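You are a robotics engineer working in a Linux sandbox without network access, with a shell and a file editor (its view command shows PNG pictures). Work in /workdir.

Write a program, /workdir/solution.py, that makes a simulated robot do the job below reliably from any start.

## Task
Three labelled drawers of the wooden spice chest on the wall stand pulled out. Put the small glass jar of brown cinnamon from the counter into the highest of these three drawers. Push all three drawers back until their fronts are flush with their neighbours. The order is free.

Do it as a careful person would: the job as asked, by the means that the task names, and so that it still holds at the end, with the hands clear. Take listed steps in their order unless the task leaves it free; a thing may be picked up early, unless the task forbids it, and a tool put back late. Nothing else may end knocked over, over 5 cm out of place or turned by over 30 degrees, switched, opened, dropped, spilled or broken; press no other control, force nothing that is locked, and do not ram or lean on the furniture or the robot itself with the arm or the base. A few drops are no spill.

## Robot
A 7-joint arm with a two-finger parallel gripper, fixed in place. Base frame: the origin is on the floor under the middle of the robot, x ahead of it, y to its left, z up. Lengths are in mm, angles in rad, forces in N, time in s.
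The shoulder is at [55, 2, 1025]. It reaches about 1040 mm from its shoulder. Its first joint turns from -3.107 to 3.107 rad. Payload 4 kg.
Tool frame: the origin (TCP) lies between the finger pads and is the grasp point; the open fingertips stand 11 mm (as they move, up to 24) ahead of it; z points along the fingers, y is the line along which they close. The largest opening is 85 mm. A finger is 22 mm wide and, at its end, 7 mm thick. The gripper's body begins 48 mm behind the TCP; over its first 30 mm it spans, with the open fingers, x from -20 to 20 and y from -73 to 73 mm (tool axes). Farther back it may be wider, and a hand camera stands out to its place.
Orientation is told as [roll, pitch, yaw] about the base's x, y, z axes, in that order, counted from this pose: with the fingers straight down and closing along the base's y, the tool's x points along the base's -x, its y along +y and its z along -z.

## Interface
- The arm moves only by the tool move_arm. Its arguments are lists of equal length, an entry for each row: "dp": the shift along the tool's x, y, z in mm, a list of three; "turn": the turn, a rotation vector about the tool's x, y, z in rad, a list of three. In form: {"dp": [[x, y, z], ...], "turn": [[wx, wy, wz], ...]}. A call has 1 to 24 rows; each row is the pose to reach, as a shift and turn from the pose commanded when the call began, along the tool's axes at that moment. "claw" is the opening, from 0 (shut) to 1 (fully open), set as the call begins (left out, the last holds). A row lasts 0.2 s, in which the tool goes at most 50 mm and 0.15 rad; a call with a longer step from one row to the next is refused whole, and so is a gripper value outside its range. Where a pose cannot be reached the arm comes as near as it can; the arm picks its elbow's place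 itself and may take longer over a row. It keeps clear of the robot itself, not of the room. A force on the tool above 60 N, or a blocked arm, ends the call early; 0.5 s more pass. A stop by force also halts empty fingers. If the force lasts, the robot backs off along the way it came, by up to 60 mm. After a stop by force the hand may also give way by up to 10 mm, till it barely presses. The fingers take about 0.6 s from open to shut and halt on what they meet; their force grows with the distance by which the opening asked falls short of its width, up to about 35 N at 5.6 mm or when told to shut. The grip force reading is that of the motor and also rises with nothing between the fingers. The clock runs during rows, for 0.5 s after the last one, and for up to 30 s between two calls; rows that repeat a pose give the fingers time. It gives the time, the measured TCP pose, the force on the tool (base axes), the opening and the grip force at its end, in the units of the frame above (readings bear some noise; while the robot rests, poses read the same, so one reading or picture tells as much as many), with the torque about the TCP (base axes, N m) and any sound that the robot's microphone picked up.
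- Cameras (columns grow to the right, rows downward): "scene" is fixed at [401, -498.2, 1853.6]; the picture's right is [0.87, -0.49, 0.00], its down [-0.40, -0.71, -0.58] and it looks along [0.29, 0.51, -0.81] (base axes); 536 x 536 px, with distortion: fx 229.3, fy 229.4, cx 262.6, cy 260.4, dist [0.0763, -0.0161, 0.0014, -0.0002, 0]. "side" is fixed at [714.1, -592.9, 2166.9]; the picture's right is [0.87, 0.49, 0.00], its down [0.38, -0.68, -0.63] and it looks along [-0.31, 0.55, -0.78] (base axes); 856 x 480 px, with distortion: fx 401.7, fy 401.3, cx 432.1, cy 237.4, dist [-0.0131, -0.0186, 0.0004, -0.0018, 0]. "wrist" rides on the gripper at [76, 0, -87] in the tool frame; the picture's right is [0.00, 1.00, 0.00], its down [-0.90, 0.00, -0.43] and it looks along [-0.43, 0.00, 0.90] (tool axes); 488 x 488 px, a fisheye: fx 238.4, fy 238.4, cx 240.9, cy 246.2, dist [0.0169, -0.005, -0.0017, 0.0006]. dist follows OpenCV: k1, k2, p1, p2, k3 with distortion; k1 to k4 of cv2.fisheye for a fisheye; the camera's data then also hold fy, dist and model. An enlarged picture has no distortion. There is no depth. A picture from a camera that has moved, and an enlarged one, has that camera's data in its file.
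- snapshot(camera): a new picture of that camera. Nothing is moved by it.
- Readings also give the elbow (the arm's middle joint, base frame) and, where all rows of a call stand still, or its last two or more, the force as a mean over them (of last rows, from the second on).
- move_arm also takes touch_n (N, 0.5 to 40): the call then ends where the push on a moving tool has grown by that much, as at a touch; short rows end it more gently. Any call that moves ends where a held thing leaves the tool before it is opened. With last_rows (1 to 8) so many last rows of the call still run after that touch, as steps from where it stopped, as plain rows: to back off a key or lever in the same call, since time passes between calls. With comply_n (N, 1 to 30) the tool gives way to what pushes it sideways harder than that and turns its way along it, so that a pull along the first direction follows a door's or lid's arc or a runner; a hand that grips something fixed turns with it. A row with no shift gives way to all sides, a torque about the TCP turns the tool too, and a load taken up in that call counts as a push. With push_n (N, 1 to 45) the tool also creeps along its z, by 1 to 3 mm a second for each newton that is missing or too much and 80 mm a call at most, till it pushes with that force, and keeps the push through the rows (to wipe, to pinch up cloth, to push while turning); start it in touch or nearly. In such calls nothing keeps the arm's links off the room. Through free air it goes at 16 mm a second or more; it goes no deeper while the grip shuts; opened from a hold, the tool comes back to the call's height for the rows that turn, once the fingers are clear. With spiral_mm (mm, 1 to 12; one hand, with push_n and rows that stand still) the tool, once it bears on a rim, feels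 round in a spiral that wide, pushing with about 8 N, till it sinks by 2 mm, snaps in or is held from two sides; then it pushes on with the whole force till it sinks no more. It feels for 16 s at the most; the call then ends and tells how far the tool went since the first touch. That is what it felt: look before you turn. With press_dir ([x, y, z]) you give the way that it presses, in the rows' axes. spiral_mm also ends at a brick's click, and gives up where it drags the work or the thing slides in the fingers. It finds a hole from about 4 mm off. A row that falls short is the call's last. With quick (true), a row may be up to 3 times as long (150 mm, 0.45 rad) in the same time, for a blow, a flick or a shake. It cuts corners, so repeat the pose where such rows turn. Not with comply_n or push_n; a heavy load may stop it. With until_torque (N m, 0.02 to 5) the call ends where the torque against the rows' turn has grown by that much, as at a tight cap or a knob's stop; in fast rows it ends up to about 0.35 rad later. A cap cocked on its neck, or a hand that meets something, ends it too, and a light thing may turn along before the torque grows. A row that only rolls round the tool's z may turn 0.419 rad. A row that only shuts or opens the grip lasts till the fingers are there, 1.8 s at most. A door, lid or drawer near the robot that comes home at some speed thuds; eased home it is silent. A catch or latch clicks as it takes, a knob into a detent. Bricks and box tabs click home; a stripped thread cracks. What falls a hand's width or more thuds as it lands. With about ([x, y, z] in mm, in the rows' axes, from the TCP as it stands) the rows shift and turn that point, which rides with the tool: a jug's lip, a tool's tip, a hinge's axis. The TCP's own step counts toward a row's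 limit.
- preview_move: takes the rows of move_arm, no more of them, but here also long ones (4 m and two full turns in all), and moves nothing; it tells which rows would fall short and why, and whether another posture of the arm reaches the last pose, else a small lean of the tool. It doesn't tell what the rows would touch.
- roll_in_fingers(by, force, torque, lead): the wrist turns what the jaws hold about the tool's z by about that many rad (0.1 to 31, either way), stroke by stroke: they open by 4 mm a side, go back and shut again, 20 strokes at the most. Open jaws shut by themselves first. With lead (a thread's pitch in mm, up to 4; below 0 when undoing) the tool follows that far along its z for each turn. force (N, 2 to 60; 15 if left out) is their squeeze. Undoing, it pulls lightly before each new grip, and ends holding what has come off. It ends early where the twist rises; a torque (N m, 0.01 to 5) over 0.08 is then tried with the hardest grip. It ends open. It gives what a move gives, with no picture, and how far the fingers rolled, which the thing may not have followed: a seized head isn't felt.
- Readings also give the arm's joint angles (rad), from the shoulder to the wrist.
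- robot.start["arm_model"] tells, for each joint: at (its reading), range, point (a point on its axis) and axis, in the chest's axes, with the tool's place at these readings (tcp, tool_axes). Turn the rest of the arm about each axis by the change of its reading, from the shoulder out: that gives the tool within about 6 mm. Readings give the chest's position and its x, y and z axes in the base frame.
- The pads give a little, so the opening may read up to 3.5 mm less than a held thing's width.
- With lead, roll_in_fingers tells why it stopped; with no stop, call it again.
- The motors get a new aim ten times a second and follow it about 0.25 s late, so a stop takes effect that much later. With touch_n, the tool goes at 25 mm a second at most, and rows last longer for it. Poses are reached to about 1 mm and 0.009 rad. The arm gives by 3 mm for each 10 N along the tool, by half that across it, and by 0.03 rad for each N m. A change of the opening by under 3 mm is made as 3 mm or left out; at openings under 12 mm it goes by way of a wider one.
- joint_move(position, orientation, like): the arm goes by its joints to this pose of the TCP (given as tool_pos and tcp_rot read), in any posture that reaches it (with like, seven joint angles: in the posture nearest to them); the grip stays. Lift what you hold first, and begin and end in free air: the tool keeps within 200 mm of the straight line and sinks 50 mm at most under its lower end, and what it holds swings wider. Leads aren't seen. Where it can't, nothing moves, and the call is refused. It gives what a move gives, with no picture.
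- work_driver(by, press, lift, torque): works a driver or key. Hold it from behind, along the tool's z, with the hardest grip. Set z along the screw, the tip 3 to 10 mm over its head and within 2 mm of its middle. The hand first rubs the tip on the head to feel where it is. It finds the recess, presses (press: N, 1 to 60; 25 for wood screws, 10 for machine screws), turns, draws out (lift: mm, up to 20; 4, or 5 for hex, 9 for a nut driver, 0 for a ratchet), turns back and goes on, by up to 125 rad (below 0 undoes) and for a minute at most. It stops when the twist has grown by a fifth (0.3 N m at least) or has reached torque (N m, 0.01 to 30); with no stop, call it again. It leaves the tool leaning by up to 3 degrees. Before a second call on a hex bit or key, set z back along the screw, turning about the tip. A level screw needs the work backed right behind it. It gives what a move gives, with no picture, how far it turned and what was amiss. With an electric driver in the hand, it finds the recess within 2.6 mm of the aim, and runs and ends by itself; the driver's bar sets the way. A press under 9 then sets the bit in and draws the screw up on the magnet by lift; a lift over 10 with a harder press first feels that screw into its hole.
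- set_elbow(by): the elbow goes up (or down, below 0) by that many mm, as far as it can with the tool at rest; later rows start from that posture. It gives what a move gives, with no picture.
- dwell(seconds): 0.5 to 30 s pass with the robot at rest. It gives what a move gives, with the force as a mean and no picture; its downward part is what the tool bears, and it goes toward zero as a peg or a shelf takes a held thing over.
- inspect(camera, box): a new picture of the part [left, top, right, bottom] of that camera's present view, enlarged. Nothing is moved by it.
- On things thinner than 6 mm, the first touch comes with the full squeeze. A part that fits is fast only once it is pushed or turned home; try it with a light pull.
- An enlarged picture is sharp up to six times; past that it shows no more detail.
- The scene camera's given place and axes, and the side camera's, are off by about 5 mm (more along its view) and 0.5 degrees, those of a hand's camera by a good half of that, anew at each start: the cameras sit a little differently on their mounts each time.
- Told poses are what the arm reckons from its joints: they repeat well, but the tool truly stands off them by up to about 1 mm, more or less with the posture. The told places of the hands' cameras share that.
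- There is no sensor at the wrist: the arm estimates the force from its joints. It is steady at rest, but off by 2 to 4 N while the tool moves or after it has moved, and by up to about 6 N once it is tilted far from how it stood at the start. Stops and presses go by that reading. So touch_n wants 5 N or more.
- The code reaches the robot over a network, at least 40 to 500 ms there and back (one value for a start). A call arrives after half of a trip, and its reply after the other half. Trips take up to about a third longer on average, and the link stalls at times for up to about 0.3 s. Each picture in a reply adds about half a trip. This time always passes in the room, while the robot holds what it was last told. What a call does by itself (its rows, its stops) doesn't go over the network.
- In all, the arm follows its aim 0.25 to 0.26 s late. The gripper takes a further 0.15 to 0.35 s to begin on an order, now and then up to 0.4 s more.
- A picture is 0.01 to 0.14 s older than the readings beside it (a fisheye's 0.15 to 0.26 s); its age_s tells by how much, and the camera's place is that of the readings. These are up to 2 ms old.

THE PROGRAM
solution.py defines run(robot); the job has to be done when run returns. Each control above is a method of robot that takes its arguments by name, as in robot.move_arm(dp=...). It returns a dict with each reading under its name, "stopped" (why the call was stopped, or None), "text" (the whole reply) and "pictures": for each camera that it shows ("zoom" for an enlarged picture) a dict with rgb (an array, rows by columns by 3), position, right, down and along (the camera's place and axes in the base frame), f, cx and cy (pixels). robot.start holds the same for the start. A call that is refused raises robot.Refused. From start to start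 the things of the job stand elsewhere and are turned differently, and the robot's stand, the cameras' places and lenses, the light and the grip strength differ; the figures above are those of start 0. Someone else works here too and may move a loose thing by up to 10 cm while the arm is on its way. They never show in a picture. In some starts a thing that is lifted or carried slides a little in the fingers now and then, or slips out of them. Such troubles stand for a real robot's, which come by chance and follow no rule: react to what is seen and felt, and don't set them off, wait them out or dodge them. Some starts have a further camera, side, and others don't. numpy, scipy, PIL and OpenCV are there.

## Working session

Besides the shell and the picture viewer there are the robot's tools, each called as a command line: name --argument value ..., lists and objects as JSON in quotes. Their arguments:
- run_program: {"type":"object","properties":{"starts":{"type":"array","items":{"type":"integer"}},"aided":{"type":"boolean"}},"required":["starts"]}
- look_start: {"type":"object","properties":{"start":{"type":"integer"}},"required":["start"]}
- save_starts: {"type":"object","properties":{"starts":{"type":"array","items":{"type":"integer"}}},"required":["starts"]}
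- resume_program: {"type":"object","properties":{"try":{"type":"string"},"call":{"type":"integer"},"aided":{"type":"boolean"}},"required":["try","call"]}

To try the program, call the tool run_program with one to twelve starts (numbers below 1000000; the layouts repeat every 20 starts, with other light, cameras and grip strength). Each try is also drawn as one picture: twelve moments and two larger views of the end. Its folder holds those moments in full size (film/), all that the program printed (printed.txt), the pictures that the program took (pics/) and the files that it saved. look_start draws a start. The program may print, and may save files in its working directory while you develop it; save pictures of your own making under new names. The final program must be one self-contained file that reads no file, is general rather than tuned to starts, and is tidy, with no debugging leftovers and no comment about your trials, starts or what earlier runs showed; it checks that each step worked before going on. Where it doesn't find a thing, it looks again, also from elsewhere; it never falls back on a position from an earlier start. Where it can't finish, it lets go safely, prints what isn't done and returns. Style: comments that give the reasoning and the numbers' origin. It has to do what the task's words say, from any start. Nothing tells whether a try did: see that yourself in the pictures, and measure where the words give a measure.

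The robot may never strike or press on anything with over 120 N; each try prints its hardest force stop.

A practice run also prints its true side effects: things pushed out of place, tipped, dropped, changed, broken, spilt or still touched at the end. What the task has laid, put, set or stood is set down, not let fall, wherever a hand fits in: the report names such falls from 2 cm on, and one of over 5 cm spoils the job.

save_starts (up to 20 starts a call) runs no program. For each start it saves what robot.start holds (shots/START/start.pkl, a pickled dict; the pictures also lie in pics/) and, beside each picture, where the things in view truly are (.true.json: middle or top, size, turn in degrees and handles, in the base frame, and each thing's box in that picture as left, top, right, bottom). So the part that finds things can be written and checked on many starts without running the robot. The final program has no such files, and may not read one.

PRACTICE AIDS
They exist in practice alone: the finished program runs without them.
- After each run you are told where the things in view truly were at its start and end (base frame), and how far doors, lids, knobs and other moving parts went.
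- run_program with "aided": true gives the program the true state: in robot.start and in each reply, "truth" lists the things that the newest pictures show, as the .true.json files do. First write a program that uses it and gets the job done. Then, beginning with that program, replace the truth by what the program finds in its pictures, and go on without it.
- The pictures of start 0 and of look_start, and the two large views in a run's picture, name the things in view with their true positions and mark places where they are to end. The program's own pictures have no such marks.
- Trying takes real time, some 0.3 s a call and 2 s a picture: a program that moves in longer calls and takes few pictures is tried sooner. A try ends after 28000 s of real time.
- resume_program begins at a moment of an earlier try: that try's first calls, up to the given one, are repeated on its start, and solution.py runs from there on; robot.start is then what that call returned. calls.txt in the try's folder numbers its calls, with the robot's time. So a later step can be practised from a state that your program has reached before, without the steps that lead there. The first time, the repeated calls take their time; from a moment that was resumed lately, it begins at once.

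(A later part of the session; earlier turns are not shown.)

run_program --starts '[400,401,402,403,404,405,406,407,408,409]' --aided false

```text
start 400: the program ran to its end; ended at 171 s after 100 calls; force stops 0; side effects: none; picture: runs/023_start400/film.png
truly, at the start (base frame, mm): cinnamon jar middle [449.0, -414.0, 909.0], turned 128.0 degrees; cinnamon drawer middle [450.0, 485.0, 1290.0], slid to 120.0 (shut 0.0, open 125.0); sugar drawer middle [690.0, 301.0, 1182.0], slid to 80.0 (shut 0.0, open 125.0); walnut drawer middle [570.0, 393.0, 1074.0], slid to 100.0 (shut 0.0, open 125.0); walnut middle [584.0, 386.0, 1062.0], turned -43.0 degrees
truly, at the end (base frame, mm): cinnamon jar middle [550.0, 583.0, 1305.0], turned -140.0 degrees; cinnamon drawer middle [534.0, 570.0, 1290.0], slid to -0.0 (shut 0.0, open 125.0); sugar drawer middle [747.0, 358.0, 1182.0], slid to -0.0 (shut 0.0, open 125.0); walnut drawer middle [641.0, 464.0, 1074.0], slid to -0.0 (shut 0.0, open 125.0); mahlab drawer middle [747.0, 358.0, 1290.0], slid to 0.0 (shut 0.0, open 125.0); aniseed drawer middle [641.0, 464.0, 1290.0], slid to 0.0 (shut 0.0, open 125.0); sage drawer middle [641.0, 464.0, 1182.0], slid to 0.0 (shut 0.0, open 125.0); soap drawer middle [853.0, 252.0, 1290.0], slid to 0.0 (shut 0.0, open 125.0)
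truly, parts that move: cinnamon drawer slides from 0 (shut) to 125 (open) mm: 120 at the start, -0 to 120 on the way, -0 at the end; sugar drawer slides from 0 (shut) to 125 (open) mm: 80 at the start, -0 to 80 on the way, -0 at the end; walnut drawer slides from 0 (shut) to 125 (open) mm: 100 at the start, -0 to 100 on the way, -0 at the end; sage drawer slides from 0 (shut) to 125 (open) mm: 0 at the start, 0 to 0 on the way, 0 at the end; aniseed drawer slides from 0 (shut) to 125 (open) mm: 0 at the start, 0 to 0 on the way, 0 at the end; linden drawer slides from 0 (shut) to 125 (open) mm: 0 at the start, 0 to 0 on the way, 0 at the end; garlic drawer slides from 0 (shut) to 125 (open) mm: 0 at the start, 0 to 0 on the way, 0 at the end; mahlab drawer slides from 0 (shut) to 125 (open) mm: 0 at the start, 0 to 0 on the way, 0 at the end
The jar stands in the highest drawer, and the three drawers are flush.

start 401: the program ran to its end; ended at 155 s after 91 calls; force stops 0; side effects: none; picture: runs/023_start401/film.png
truly, at the start (base frame, mm): cinnamon jar middle [-14.0, -518.0, 909.0], turned -110.0 degrees; cinnamon drawer middle [411.0, 175.0, 1290.0], slid to 120.0 (shut 0.0, open 125.0); sugar drawer middle [451.0, -125.0, 1182.0], slid to 80.0 (shut 0.0, open 125.0); walnut drawer middle [431.0, 25.0, 1074.0], slid to 100.0 (shut 0.0, open 125.0); sugar cube middle [454.0, -103.0, 1161.0], turned -84.0 degrees; sugar cube middle [483.0, -102.0, 1161.0], turned -70.0 degrees; bay leaf drawer middle [531.0, -125.0, 1074.0], slid to 0.0 (shut 0.0, open 125.0); walnut middle [436.0, 10.0, 1062.0], turned -88.0 degrees; tea drawer middle [531.0, -275.0, 1182.0], slid to -0.0 (shut 0.0, open 125.0); clove drawer middle [531.0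, -275.0, 1074.0], slid to 0.0 (shut 0.0, open 125.0); walnut middle [488.0, 11.0, 1062.0], turned -107.0 degrees; mahlab drawer middle [531.0, -125.0, 1290.0], slid to 0.0 (shut 0.0, open 125.0); walnut middle [437.0, 66.0, 1062.0], turned -103.0 degrees; soap drawer middle [531.0, -275.0, 1290.0], slid to 0.0 (shut 0.0, open 125.0); sage drawer middle [531.0, 25.0, 1182.0], slid to 0.0 (shut 0.0, open 125.0); walnut middle [487.0, 62.0, 1062.0], turned -99.0 degrees
truly, at the end (base frame, mm): cinnamon jar middle [553.0, 175.0, 1305.0], turned -46.0 degrees; cinnamon drawer middle [531.0, 175.0, 1290.0], slid to -0.0 (shut 0.0, open 125.0); sugar drawer middle [531.0, -125.0, 1182.0], slid to -0.0 (shut 0.0, open 125.0); walnut drawer middle [531.0, 25.0, 1074.0], slid to -0.0 (shut 0.0, open 125.0); aniseed drawer middle [531.0, 25.0, 1290.0], slid to 0.0 (shut 0.0, open 125.0); mahlab drawer middle [531.0, -125.0, 1290.0], slid to 0.0 (shut 0.0, open 125.0); sage drawer middle [531.0, 25.0, 1182.0], slid to 0.0 (shut 0.0, open 125.0); sugar cube middle [534.0, -103.0, 1161.0], turned -84.0 degrees; sugar cube middle [563.0, -102.0, 1161.0], turned -70.0 degrees; bay leaf drawer middle [531.0, -125.0, 1074.0], slid to 0.0 (shut 0.0, open 125.0); soap drawer middle [531.0, -275.0, 1290.0], slid to 0.0 (shut 0.0, open 125.0); walnut middle [536.0, 10.0, 1062.0], turned -88.0 degrees; linden drawer middle [531.0, 175.0, 1182.0], slid to 0.0 (shut 0.0, open 125.0); tea drawer middle [531.0, -275.0, 1182.0], slid to -0.0 (shut 0.0, open 125.0); walnut middle [537.0, 66.0, 1062.0], turned -103.0 degrees
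truly, parts that move: cinnamon drawer slides from 0 (shut) to 125 (open) mm: 120 at the start, -0 to 120 on the way, -0 at the end; sugar drawer slides from 0 (shut) to 125 (open) mm: 80 at the start, -0 to 80 on the way, -0 at the end; walnut drawer slides from 0 (shut) to 125 (open) mm: 100 at the start, -0 to 100 on the way, -0 at the end; bay leaf drawer slides from 0 (shut) to 125 (open) mm: 0 at the start, 0 to 0 on the way, 0 at the end; tea drawer slides from 0 (shut) to 125 (open) mm: -0 at the start, -0 to -0 on the way, -0 at the end; clove drawer slides from 0 (shut) to 125 (open) mm: 0 at the start, 0 to 0 on the way, 0 at the end; mahlab drawer slides from 0 (shut) to 125 (open) mm: 0 at the start, 0 to 0 on the way, 0 at the end; soap drawer slides from 0 (shut) to 125 (open) mm: 0 at the start, 0 to 0 on the way, 0 at the end
The jar stands in the highest drawer, and the three drawers are flush.

start 402: the program ran to its end; ended at 168 s after 97 calls; force stops 0; side effects: none; picture: runs/023_start402/film.png
truly, at the start (base frame, mm): cinnamon jar middle [483.0, -357.0, 909.0], turned 166.0 degrees; cinnamon drawer middle [308.0, 626.0, 1290.0], slid to 120.0 (shut 0.0, open 125.0); sugar drawer middle [549.0, 443.0, 1182.0], slid to 80.0 (shut 0.0, open 125.0); walnut drawer middle [428.0, 534.0, 1074.0], slid to 100.0 (shut 0.0, open 125.0); flour bowl middle [670.0, -175.0, 894.0], turned 135.0 degrees; chestnut middle [396.0, -339.0, 877.0], turned 135.0 degrees; dough mixer hook middle [870.0, 35.0, 970.0], turned to 0.0 degrees (shut 0.0, open 360.0); dough mixer head middle [923.0, -18.0, 1101.0], turned to -0.0 degrees (shut 0.0, open 55.0); mixer bowl middle [873.0, 32.0, 936.0], turned 135.0 degrees
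truly, at the end (base frame, mm): cinnamon jar middle [405.0, 727.0, 1305.0], turned -98.0 degrees; cinnamon drawer middle [393.0, 711.0, 1290.0], slid to -0.0 (shut 0.0, open 125.0); sugar drawer middle [605.0, 499.0, 1182.0], slid to -0.0 (shut 0.0, open 125.0); walnut drawer middle [499.0, 605.0, 1074.0], slid to -0.0 (shut 0.0, open 125.0); sage drawer middle [499.0, 605.0, 1182.0], slid to 0.0 (shut 0.0, open 125.0); aniseed drawer middle [499.0, 605.0, 1290.0], slid to 0.0 (shut 0.0, open 125.0); mahlab drawer middle [605.0, 499.0, 1290.0], slid to 0.0 (shut 0.0, open 125.0); bay leaf drawer middle [605.0, 499.0, 1074.0], slid to 0.0 (shut 0.0, open 125.0); linden drawer middle [393.0, 711.0, 1182.0], slid to 0.0 (shut 0.0, open 125.0); tea drawer middle [711.0, 393.0, 1182.0], slid to -0.0 (shut 0.0, open 125.0); soap drawer middle [711.0, 393.0, 1290.0], slid to 0.0 (shut 0.0, open 125.0); garlic drawer middle [393.0, 711.0, 1074.0], slid to 0.0 (shut 0.0, open 125.0); clove drawer middle [711.0, 393.0, 1074.0], slid to 0.0 (shut 0.0, open 125.0)
truly, parts that move: cinnamon drawer slides from 0 (shut) to 125 (open) mm: 120 at the start, -0 to 120 on the way, -0 at the end; sugar drawer slides from 0 (shut) to 125 (open) mm: 80 at the start, -0 to 80 on the way, -0 at the end; walnut drawer slides from 0 (shut) to 125 (open) mm: 100 at the start, -0 to 100 on the way, -0 at the end; dough mixer hook turns from 0 (shut) to 360 (open) degrees: 0 at the start, 0 to 0 on the way, 0 at the end; dough mixer head turns from 0 (shut) to 55 (open) degrees: -0 at the start, -0 to -0 on the way, -0 at the end; linden drawer slides from 0 (shut) to 125 (open) mm: 0 at the start, 0 to 0 on the way, 0 at the end; sage drawer slides from 0 (shut) to 125 (open) mm: 0 at the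 start, 0 to 0 on the way, 0 at the end; garlic drawer slides from 0 (shut) to 125 (open) mm: 0 at the start, 0 to 0 on the way, 0 at the end
The jar stands in the highest drawer, and the three drawers are flush.

start 403: the program ran to its end; ended at 144 s after 87 calls; force stops 0; side effects: none; picture: runs/023_start403/film.png
truly, at the start (base frame, mm): cinnamon jar middle [21.0, -613.0, 909.0], turned -66.0 degrees; cinnamon drawer middle [461.0, 125.0, 1290.0], slid to 120.0 (shut 0.0, open 125.0); sugar drawer middle [501.0, -175.0, 1182.0], slid to 80.0 (shut 0.0, open 125.0); walnut drawer middle [481.0, -25.0, 1074.0], slid to 100.0 (shut 0.0, open 125.0); sugar cube middle [504.0, -153.0, 1161.0], turned -84.0 degrees; sugar cube middle [533.0, -152.0, 1161.0], turned -70.0 degrees; tea drawer middle [581.0, -325.0, 1182.0], slid to -0.0 (shut 0.0, open 125.0); clove drawer middle [581.0, -325.0, 1074.0], slid to 0.0 (shut 0.0, open 125.0); sugar cube middle [506.0, -122.0, 1161.0], turned -102.0 degrees; sugar cube middle [536.0, -124.0, 1161.0], turned -73.0 degrees; bay leaf drawer middle [581.0, -175.0, 1074.0], slid to 0.0 (shut 0.0, open 125.0); soap drawer middle [581.0, -325.0, 1290.0], slid to 0.0 (shut 0.0, open 125.0); mahlab drawer middle [581.0, -175.0, 1290.0], slid to 0.0 (shut 0.0, open 125.0); walnut middle [486.0, -40.0, 1062.0], turned -88.0 degrees; walnut middle [538.0, -39.0, 1062.0], turned -107.0 degrees; walnut middle [487.0, 16.0, 1062.0], turned -103.0 degrees
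truly, at the end (base frame, mm): cinnamon jar middle [604.0, 125.0, 1305.0], turned 35.0 degrees; cinnamon drawer middle [581.0, 125.0, 1290.0], slid to -0.0 (shut 0.0, open 125.0); sugar drawer middle [581.0, -175.0, 1182.0], slid to -0.0 (shut 0.0, open 125.0); walnut drawer middle [581.0, -25.0, 1074.0], slid to -0.0 (shut 0.0, open 125.0); aniseed drawer middle [581.0, -25.0, 1290.0], slid to 0.0 (shut 0.0, open 125.0); mahlab drawer middle [581.0, -175.0, 1290.0], slid to 0.0 (shut 0.0, open 125.0); sage drawer middle [581.0, -25.0, 1182.0], slid to 0.0 (shut 0.0, open 125.0); sugar cube middle [586.0, -122.0, 1161.0], turned -102.0 degrees; sugar cube middle [584.0, -153.0, 1161.0], turned -84.0 degrees; soap drawer middle [581.0, -325.0, 1290.0], slid to 0.0 (shut 0.0, open 125.0); sugar cube middle [613.0, -152.0, 1161.0], turned -70.0 degrees; sugar cube middle [616.0, -124.0, 1161.0], turned -73.0 degrees
truly, parts that move: cinnamon drawer slides from 0 (shut) to 125 (open) mm: 120 at the start, -0 to 120 on the way, -0 at the end; sugar drawer slides from 0 (shut) to 125 (open) mm: 80 at the start, -0 to 80 on the way, -0 at the end; walnut drawer slides from 0 (shut) to 125 (open) mm: 100 at the start, -0 to 100 on the way, -0 at the end; tea drawer slides from 0 (shut) to 125 (open) mm: -0 at the start, -0 to -0 on the way, -0 at the end; clove drawer slides from 0 (shut) to 125 (open) mm: 0 at the start, 0 to 0 on the way, 0 at the end; bay leaf drawer slides from 0 (shut) to 125 (open) mm: 0 at the start, 0 to 0 on the way, 0 at the end; soap drawer slides from 0 (shut) to 125 (open) mm: 0 at the start, 0 to 0 on the way, 0 at the end; mahlab drawer slides from 0 (shut) to 125 (open) mm: 0 at the start, 0 to 0 on the way, 0 at the end
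The jar stands in the highest drawer, and the three drawers are flush.

start 404: the program ran to its end; ended at 192 s after 135 calls; force stops 0; side effects: none; picture: runs/023_start404/film.png
truly, at the start (base frame, mm): cinnamon jar middle [32.0, -710.0, 909.0], turned 51.0 degrees; cinnamon drawer middle [511.0, 175.0, 1290.0], slid to 120.0 (shut 0.0, open 125.0); sugar drawer middle [551.0, -125.0, 1182.0], slid to 80.0 (shut 0.0, open 125.0); walnut drawer middle [531.0, 25.0, 1074.0], slid to 100.0 (shut 0.0, open 125.0); walnut middle [536.0, 10.0, 1062.0], turned -88.0 degrees; walnut middle [537.0, 66.0, 1062.0], turned -103.0 degrees; walnut middle [588.0, 11.0, 1062.0], turned -107.0 degrees; sage drawer middle [631.0, 25.0, 1182.0], slid to 0.0 (shut 0.0, open 125.0); bay leaf drawer middle [631.0, -125.0, 1074.0], slid to 0.0 (shut 0.0, open 125.0); aniseed drawer middle [631.0, 25.0, 1290.0], slid to 0.0 (shut 0.0, open 125.0); mahlab drawer middle [631.0, -125.0, 1290.0], slid to 0.0 (shut 0.0, open 125.0); linden drawer middle [631.0, 175.0, 1182.0], slid to 0.0 (shut 0.0, open 125.0); garlic drawer middle [631.0, 175.0, 1074.0], slid to 0.0 (shut 0.0, open 125.0); tea drawer middle [631.0, -275.0, 1182.0], slid to -0.0 (shut 0.0, open 125.0); clove drawer middle [631.0, -275.0, 1074.0], slid to 0.0 (shut 0.0, open 125.0); soap drawer middle [631.0, -275.0, 1290.0], slid to 0.0 (shut 0.0, open 125.0)
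truly, at the end (base frame, mm): cinnamon jar middle [655.0, 177.0, 1305.0], turned 151.0 degrees; cinnamon drawer middle [631.0, 175.0, 1290.0], slid to -0.0 (shut 0.0, open 125.0); sugar drawer middle [631.0, -125.0, 1182.0], slid to -0.0 (shut 0.0, open 125.0); walnut drawer middle [631.0, 25.0, 1074.0], slid to -0.0 (shut 0.0, open 125.0); aniseed drawer middle [631.0, 25.0, 1290.0], slid to 0.0 (shut 0.0, open 125.0); mahlab drawer middle [631.0, -125.0, 1290.0], slid to 0.0 (shut 0.0, open 125.0); sage drawer middle [631.0, 25.0, 1182.0], slid to 0.0 (shut 0.0, open 125.0); soap drawer middle [631.0, -275.0, 1290.0], slid to 0.0 (shut 0.0, open 125.0)
truly, parts that move: cinnamon drawer slides from 0 (shut) to 125 (open) mm: 120 at the start, -0 to 120 on the way, -0 at the end; sugar drawer slides from 0 (shut) to 125 (open) mm: 80 at the start, -0 to 80 on the way, -0 at the end; walnut drawer slides from 0 (shut) to 125 (open) mm: 100 at the start, -0 to 100 on the way, -0 at the end; sage drawer slides from 0 (shut) to 125 (open) mm: 0 at the start, 0 to 0 on the way, 0 at the end; bay leaf drawer slides from 0 (shut) to 125 (open) mm: 0 at the start, 0 to 0 on the way, 0 at the end; aniseed drawer slides from 0 (shut) to 125 (open) mm: 0 at the start, 0 to 0 on the way, 0 at the end; mahlab drawer slides from 0 (shut) to 125 (open) mm: 0 at the start, 0 to 0 on the way, 0 at the end; linden drawer slides from 0 (shut) to 125 (open) mm: 0 at the start, 0 to 0 on the way, 0 at the end
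The jar stands in the highest drawer, and the three drawers are flush.

start 405: the program ran to its end; ended at 149 s after 86 calls; force stops 0; side effects: none; picture: runs/023_start405/film.png
truly, at the start (base frame, mm): cinnamon jar middle [203.0, -529.0, 909.0], turned 167.0 degrees; cinnamon drawer middle [461.0, 125.0, 1290.0], slid to 120.0 (shut 0.0, open 125.0); sugar drawer middle [501.0, -175.0, 1182.0], slid to 80.0 (shut 0.0, open 125.0); walnut drawer middle [481.0, -25.0, 1074.0], slid to 100.0 (shut 0.0, open 125.0); sugar cube middle [504.0, -153.0, 1161.0], turned -84.0 degrees; sugar cube middle [506.0, -122.0, 1161.0], turned -102.0 degrees; tea drawer middle [581.0, -325.0, 1182.0], slid to -0.0 (shut 0.0, open 125.0); clove drawer middle [581.0, -325.0, 1074.0], slid to 0.0 (shut 0.0, open 125.0); bay leaf drawer middle [581.0, -175.0, 1074.0], slid to 0.0 (shut 0.0, open 125.0); soap drawer middle [581.0, -325.0, 1290.0], slid to 0.0 (shut 0.0, open 125.0); walnut middle [486.0, -40.0, 1062.0], turned -88.0 degrees; mahlab drawer middle [581.0, -175.0, 1290.0], slid to 0.0 (shut 0.0, open 125.0); walnut middle [487.0, 16.0, 1062.0], turned -103.0 degrees; sage drawer middle [581.0, -25.0, 1182.0], slid to 0.0 (shut 0.0, open 125.0); walnut middle [537.0, 12.0, 1062.0], turned -99.0 degrees; aniseed drawer middle [581.0, -25.0, 1290.0], slid to 0.0 (shut 0.0, open 125.0)
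truly, at the end (base frame, mm): cinnamon jar middle [602.0, 121.0, 1305.0], turned -139.0 degrees; cinnamon drawer middle [581.0, 125.0, 1290.0], slid to -0.0 (shut 0.0, open 125.0); sugar drawer middle [581.0, -175.0, 1182.0], slid to -0.0 (shut 0.0, open 125.0); walnut drawer middle [581.0, -25.0, 1074.0], slid to -0.0 (shut 0.0, open 125.0); mahlab drawer middle [581.0, -175.0, 1290.0], slid to 0.0 (shut 0.0, open 125.0); aniseed drawer middle [581.0, -25.0, 1290.0], slid to 0.0 (shut 0.0, open 125.0); sage drawer middle [581.0, -25.0, 1182.0], slid to 0.0 (shut 0.0, open 125.0); sugar cube middle [586.0, -122.0, 1161.0], turned -102.0 degrees; sugar cube middle [584.0, -153.0, 1161.0], turned -84.0 degrees; soap drawer middle [581.0, -325.0, 1290.0], slid to 0.0 (shut 0.0, open 125.0)
truly, parts that move: cinnamon drawer slides from 0 (shut) to 125 (open) mm: 120 at the start, -0 to 120 on the way, -0 at the end; sugar drawer slides from 0 (shut) to 125 (open) mm: 80 at the start, -0 to 80 on the way, -0 at the end; walnut drawer slides from 0 (shut) to 125 (open) mm: 100 at the start, -0 to 100 on the way, -0 at the end; tea drawer slides from 0 (shut) to 125 (open) mm: -0 at the start, -0 to -0 on the way, -0 at the end; clove drawer slides from 0 (shut) to 125 (open) mm: 0 at the start, 0 to 0 on the way, 0 at the end; bay leaf drawer slides from 0 (shut) to 125 (open) mm: 0 at the start, 0 to 0 on the way, 0 at the end; soap drawer slides from 0 (shut) to 125 (open) mm: 0 at the start, 0 to 0 on the way, 0 at the end; mahlab drawer slides from 0 (shut) to 125 (open) mm: 0 at the start, 0 to 0 on the way, 0 at the end
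The jar stands in the highest drawer, and the three drawers are flush.

start 406: the program ran to its end; ended at 143 s after 89 calls; force stops 0; side effects: none; picture: runs/023_start406/film.png
truly, at the start (base frame, mm): cinnamon jar middle [617.0, -436.0, 909.0], turned -56.0 degrees; cinnamon drawer middle [450.0, 485.0, 1290.0], slid to 120.0 (shut 0.0, open 125.0); sugar drawer middle [690.0, 301.0, 1182.0], slid to 80.0 (shut 0.0, open 125.0); walnut drawer middle [570.0, 393.0, 1074.0], slid to 100.0 (shut 0.0, open 125.0); sugar cube middle [677.0, 319.0, 1161.0], turned -39.0 degrees
truly, at the end (base frame, mm): cinnamon jar middle [547.0, 582.0, 1305.0], turned 26.0 degrees; cinnamon drawer middle [534.0, 570.0, 1290.0], slid to -0.0 (shut 0.0, open 125.0); sugar drawer middle [747.0, 358.0, 1182.0], slid to -0.0 (shut 0.0, open 125.0); walnut drawer middle [641.0, 464.0, 1074.0], slid to -0.0 (shut 0.0, open 125.0); mahlab drawer middle [747.0, 358.0, 1290.0], slid to 0.0 (shut 0.0, open 125.0); aniseed drawer middle [641.0, 464.0, 1290.0], slid to 0.0 (shut 0.0, open 125.0); sage drawer middle [641.0, 464.0, 1182.0], slid to 0.0 (shut 0.0, open 125.0); sugar cube middle [734.0, 376.0, 1161.0], turned -39.0 degrees; soap drawer middle [853.0, 252.0, 1290.0], slid to 0.0 (shut 0.0, open 125.0)
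truly, parts that move: cinnamon drawer slides from 0 (shut) to 125 (open) mm: 120 at the start, -0 to 120 on the way, -0 at the end; sugar drawer slides from 0 (shut) to 125 (open) mm: 80 at the start, -0 to 80 on the way, -0 at the end; walnut drawer slides from 0 (shut) to 125 (open) mm: 100 at the start, -0 to 100 on the way, -0 at the end; aniseed drawer slides from 0 (shut) to 125 (open) mm: 0 at the start, 0 to 0 on the way, 0 at the end; mahlab drawer slides from 0 (shut) to 125 (open) mm: 0 at the start, 0 to 0 on the way, 0 at the end; sage drawer slides from 0 (shut) to 125 (open) mm: 0 at the start, 0 to 0 on the way, 0 at the end; soap drawer slides from 0 (shut) to 125 (open) mm: 0 at the start, 0 to 0 on the way, 0 at the end; bay leaf drawer slides from 0 (shut) to 125 (open) mm: 0 at the start, 0 to 0 on the way, 0 at the end
The jar stands in the highest drawer, and the three drawers are flush.

start 407: the program ran to its end; ended at 182 s after 92 calls; force stops 0; side effects: none; picture: runs/023_start407/film.png
truly, at the start (base frame, mm): cinnamon jar middle [704.0, -104.0, 909.0], turned 139.0 degrees; cinnamon drawer middle [450.0, 556.0, 1290.0], slid to 120.0 (shut 0.0, open 125.0); sugar drawer middle [690.0, 372.0, 1182.0], slid to 80.0 (shut 0.0, open 125.0); walnut drawer middle [570.0, 464.0, 1074.0], slid to 100.0 (shut 0.0, open 125.0)
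truly, at the end (base frame, mm): cinnamon jar middle [549.0, 656.0, 1305.0], turned -166.0 degrees; cinnamon drawer middle [534.0, 641.0, 1290.0], slid to -0.0 (shut 0.0, open 125.0); sugar drawer middle [747.0, 428.0, 1182.0], slid to -0.0 (shut 0.0, open 125.0); walnut drawer middle [641.0, 534.0, 1074.0], slid to -0.0 (shut 0.0, open 125.0); mahlab drawer middle [747.0, 428.0, 1290.0], slid to 0.0 (shut 0.0, open 125.0); aniseed drawer middle [641.0, 534.0, 1290.0], slid to 0.0 (shut 0.0, open 125.0); sage drawer middle [641.0, 534.0, 1182.0], slid to 0.0 (shut 0.0, open 125.0); sugar cube middle [713.0, 470.0, 1161.0], turned -57.0 degrees; sugar cube middle [734.0, 446.0, 1161.0], turned -39.0 degrees; bay leaf drawer middle [747.0, 428.0, 1074.0], slid to 0.0 (shut 0.0, open 125.0); sugar cube middle [753.0, 467.0, 1161.0], turned -25.0 degrees; sugar cube middle [735.0, 489.0, 1161.0], turned -28.0 degrees
truly, parts that move: cinnamon drawer slides from 0 (shut) to 125 (open) mm: 120 at the start, -0 to 120 on the way, -0 at the end; sugar drawer slides from 0 (shut) to 125 (open) mm: 80 at the start, -0 to 80 on the way, -0 at the end; walnut drawer slides from 0 (shut) to 125 (open) mm: 100 at the start, -0 to 100 on the way, -0 at the end; mahlab drawer slides from 0 (shut) to 125 (open) mm: 0 at the start, 0 to 0 on the way, 0 at the end; sage drawer slides from 0 (shut) to 125 (open) mm: 0 at the start, 0 to 0 on the way, 0 at the end; aniseed drawer slides from 0 (shut) to 125 (open) mm: 0 at the start, 0 to 0 on the way, 0 at the end; linden drawer slides from 0 (shut) to 125 (open) mm: 0 at the start, 0 to 0 on the way, 0 at the end; soap drawer slides from 0 (shut) to 125 (open) mm: 0 at the start, 0 to 0 on the way, 0 at the end
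The jar stands in the highest drawer, and the three drawers are flush.

start 408: the program ran to its end; ended at 144 s after 84 calls; force stops 0; side effects: none; picture: runs/023_start408/film.png
truly, at the start (base frame, mm): cinnamon jar middle [-13.0, -566.0, 909.0], turned 160.0 degrees; cinnamon drawer middle [411.0, 75.0, 1290.0], slid to 120.0 (shut 0.0, open 125.0); sugar drawer middle [451.0, -225.0, 1182.0], slid to 80.0 (shut 0.0, open 125.0); walnut drawer middle [431.0, -75.0, 1074.0], slid to 100.0 (shut 0.0, open 125.0); linden drawer middle [531.0, 75.0, 1182.0], slid to 0.0 (shut 0.0, open 125.0); garlic drawer middle [531.0, 75.0, 1074.0], slid to 0.0 (shut 0.0, open 125.0); walnut middle [437.0, -34.0, 1062.0], turned -103.0 degrees; walnut middle [487.0, -38.0, 1062.0], turned -99.0 degrees; walnut middle [436.0, -90.0, 1062.0], turned -88.0 degrees; sage drawer middle [531.0, -75.0, 1182.0], slid to 0.0 (shut 0.0, open 125.0); walnut middle [488.0, -89.0, 1062.0], turned -107.0 degrees; aniseed drawer middle [531.0, -75.0, 1290.0], slid to 0.0 (shut 0.0, open 125.0); sugar cube middle [456.0, -172.0, 1161.0], turned -102.0 degrees
truly, at the end (base frame, mm): cinnamon jar middle [552.0, 77.0, 1305.0], turned -88.0 degrees; cinnamon drawer middle [531.0, 75.0, 1290.0], slid to -0.0 (shut 0.0, open 125.0); sugar drawer middle [531.0, -225.0, 1182.0], slid to -0.0 (shut 0.0, open 125.0); walnut drawer middle [531.0, -75.0, 1074.0], slid to -0.0 (shut 0.0, open 125.0); aniseed drawer middle [531.0, -75.0, 1290.0], slid to 0.0 (shut 0.0, open 125.0); mahlab drawer middle [531.0, -225.0, 1290.0], slid to 0.0 (shut 0.0, open 125.0); sage drawer middle [531.0, -75.0, 1182.0], slid to 0.0 (shut 0.0, open 125.0); sugar cube middle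 [536.0, -172.0, 1161.0], turned -102.0 degrees; sugar cube middle [534.0, -203.0, 1161.0], turned -84.0 degrees; soap drawer middle [531.0, -375.0, 1290.0], slid to 0.0 (shut 0.0, open 125.0); sugar cube middle [563.0, -202.0, 1161.0], turned -70.0 degrees; sugar cube middle [566.0, -174.0, 1161.0], turned -73.0 degrees
truly, parts that move: cinnamon drawer slides from 0 (shut) to 125 (open) mm: 120 at the start, -0 to 120 on the way, -0 at the end; sugar drawer slides from 0 (shut) to 125 (open) mm: 80 at the start, -0 to 80 on the way, -0 at the end; walnut drawer slides from 0 (shut) to 125 (open) mm: 100 at the start, -0 to 100 on the way, -0 at the end; linden drawer slides from 0 (shut) to 125 (open) mm: 0 at the start, 0 to 0 on the way, 0 at the end; garlic drawer slides from 0 (shut) to 125 (open) mm: 0 at the start, 0 to 0 on the way, 0 at the end; sage drawer slides from 0 (shut) to 125 (open) mm: 0 at the start, 0 to 0 on the way, 0 at the end; aniseed drawer slides from 0 (shut) to 125 (open) mm: 0 at the start, 0 to 0 on the way, 0 at the end; mahlab drawer slides from 0 (shut) to 125 (open) mm: 0 at the start, 0 to 0 on the way, 0 at the end
The jar stands in the highest drawer, and the three drawers are flush.

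start 409: the program ran to its end; ended at 195 s after 116 calls; force stops 0; side effects: none; picture: runs/023_start409/film.png
truly, at the start (base frame, mm): cinnamon jar middle [54.0, -680.0, 909.0], turned 162.0 degrees; cinnamon drawer middle [611.0, 175.0, 1290.0], slid to 120.0 (shut 0.0, open 125.0); sugar drawer middle [651.0, -125.0, 1182.0], slid to 80.0 (shut 0.0, open 125.0); walnut drawer middle [631.0, 25.0, 1074.0], slid to 100.0 (shut 0.0, open 125.0); walnut middle [636.0, 10.0, 1062.0], turned -88.0 degrees; walnut middle [637.0, 66.0, 1062.0], turned -103.0 degrees; sugar cube middle [654.0, -103.0, 1161.0], turned -84.0 degrees; sugar cube middle [683.0, -102.0, 1161.0], turned -70.0 degrees; walnut middle [688.0, 11.0, 1062.0], turned -107.0 degrees; sage drawer middle [731.0, 25.0, 1182.0], slid to 0.0 (shut 0.0, open 125.0); bay leaf drawer middle [731.0, -125.0, 1074.0], slid to 0.0 (shut 0.0, open 125.0); aniseed drawer middle [731.0, 25.0, 1290.0], slid to 0.0 (shut 0.0, open 125.0); mahlab drawer middle [731.0, -125.0, 1290.0], slid to 0.0 (shut 0.0, open 125.0); linden drawer middle [731.0, 175.0, 1182.0], slid to 0.0 (shut 0.0, open 125.0); garlic drawer middle [731.0, 175.0, 1074.0], slid to 0.0 (shut 0.0, open 125.0); tea drawer middle [731.0, -275.0, 1182.0], slid to -0.0 (shut 0.0, open 125.0)
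truly, at the end (base frame, mm): cinnamon jar middle [753.0, 176.0, 1305.0], turned -108.0 degrees; cinnamon drawer middle [731.0, 175.0, 1290.0], slid to -0.0 (shut 0.0, open 125.0); sugar drawer middle [731.0, -125.0, 1182.0], slid to -0.0 (shut 0.0, open 125.0); walnut drawer middle [731.0, 25.0, 1074.0], slid to -0.0 (shut 0.0, open 125.0); aniseed drawer middle [731.0, 25.0, 1290.0], slid to 0.0 (shut 0.0, open 125.0); mahlab drawer middle [731.0, -125.0, 1290.0], slid to 0.0 (shut 0.0, open 125.0); sage drawer middle [731.0, 25.0, 1182.0], slid to 0.0 (shut 0.0, open 125.0); sugar cube middle [734.0, -103.0, 1161.0], turned -84.0 degrees; sugar cube middle [763.0, -102.0, 1161.0], turned -70.0 degrees; bay leaf drawer middle [731.0, -125.0, 1074.0], slid to 0.0 (shut 0.0, open 125.0); soap drawer middle [731.0, -275.0, 1290.0], slid to 0.0 (shut 0.0, open 125.0); walnut middle [736.0, 10.0, 1062.0], turned -88.0 degrees; linden drawer middle [731.0, 175.0, 1182.0], slid to 0.0 (shut 0.0, open 125.0); tea drawer middle [731.0, -275.0, 1182.0], slid to -0.0 (shut 0.0, open 125.0); walnut middle [737.0, 66.0, 1062.0], turned -103.0 degrees
truly, parts that move: cinnamon drawer slides from 0 (shut) to 125 (open) mm: 120 at the start, -0 to 120 on the way, -0 at the end; sugar drawer slides from 0 (shut) to 125 (open) mm: 80 at the start, -0 to 80 on the way, -0 at the end; walnut drawer slides from 0 (shut) to 125 (open) mm: 100 at the start, -0 to 100 on the way, -0 at the end; sage drawer slides from 0 (shut) to 125 (open) mm: 0 at the start, 0 to 0 on the way, 0 at the end; bay leaf drawer slides from 0 (shut) to 125 (open) mm: 0 at the start, 0 to 0 on the way, 0 at the end; aniseed drawer slides from 0 (shut) to 125 (open) mm: 0 at the start, 0 to 0 on the way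, 0 at the end; mahlab drawer slides from 0 (shut) to 125 (open) mm: 0 at the start, 0 to 0 on the way, 0 at the end; linden drawer slides from 0 (shut) to 125 (open) mm: 0 at the start, 0 to 0 on the way, 0 at the end
The jar stands in the highest drawer, and the three drawers are flush.
```

```bash
cd /workdir && cmp solution.py dev/good4.py && echo same && cat dev/slides.py | head -40; head -30 runs/023_start404/calls.txt | cut -c1-160
```

```text
same
import sys, glob, json, os
sys.path.insert(0, 'dev')
import numpy as np, cv2
from main import *
CAM_AXES = np.array([[0,1,0],[-0.90,0,-0.43],[-0.43,0,0.90]]); CAM_AXES = unit(CAM_AXES)
def load(f):
    p = json.load(open(f)); p['rgb'] = cv2.imread(f[:-5]+'.png')[..., ::-1]; return p
for run in sys.argv[1:]:
  for d in sorted(glob.glob(f'runs/{run}_start*')):
    out = []
    for f in sorted(glob.glob(d + '/pics/*_wrist.json')):
        v = View(load(f))
        R = v.axes.T @ CAM_AXES
        pos = v.position - R @ CAMERA
        axis = R @ JAR_AXIS
        if axis[2] < 0.9: continue
        r = find_lid(v, pos + axis * GRIP_DEPTH, axis, 55, (0.68, 1.15))
        if r is None: continue
        c, size = r
        lid = v.position + (c - v.position) / size
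        off = lid - pos
        out.append((int(os.path.basename(f)[:3]), round(pos[2]), round(off @ axis), round(np.linalg.norm(off - axis * (off @ axis)))))
    # from the grip on
    k = [i for i, o in enumerate(out) if o[1] < 940]
    out = out[k[-1]:] if k else out
    print(os.path.basename(d), ' '.join(f'{z}:{h}/{s}' for n, z, h, s in out))
1 1.9 s move_arm
2 3.5 s move_arm
3 7.0 s joint_move
4 9.1 s joint_move
5 11.4 s joint_move
6 13.8 s joint_move
7 15.9 s joint_move
8 18.2 s joint_move
9 18.3 s snapshot
10 21.7 s joint_move
11 24.6 s joint_move
12 24.6 s snapshot
13 26.1 s move_arm
14 28.4 s joint_move
15 30.5 s joint_move
16 32.4 s joint_move
17 32.5 s snapshot
18 33.8 s move_arm
19 39.2 s move_arm
20 42.5 s move_arm
21 43.7 s move_arm
22 43.8 s snapshot
23 45.1 s move_arm
24 46.6 s joint_move
25 47.9 s joint_move
26 49.2 s joint_move
27 49.2 s snapshot
28 50.8 s move_arm
29 55.4 s move_arm
30 59.3 s move_arm
```

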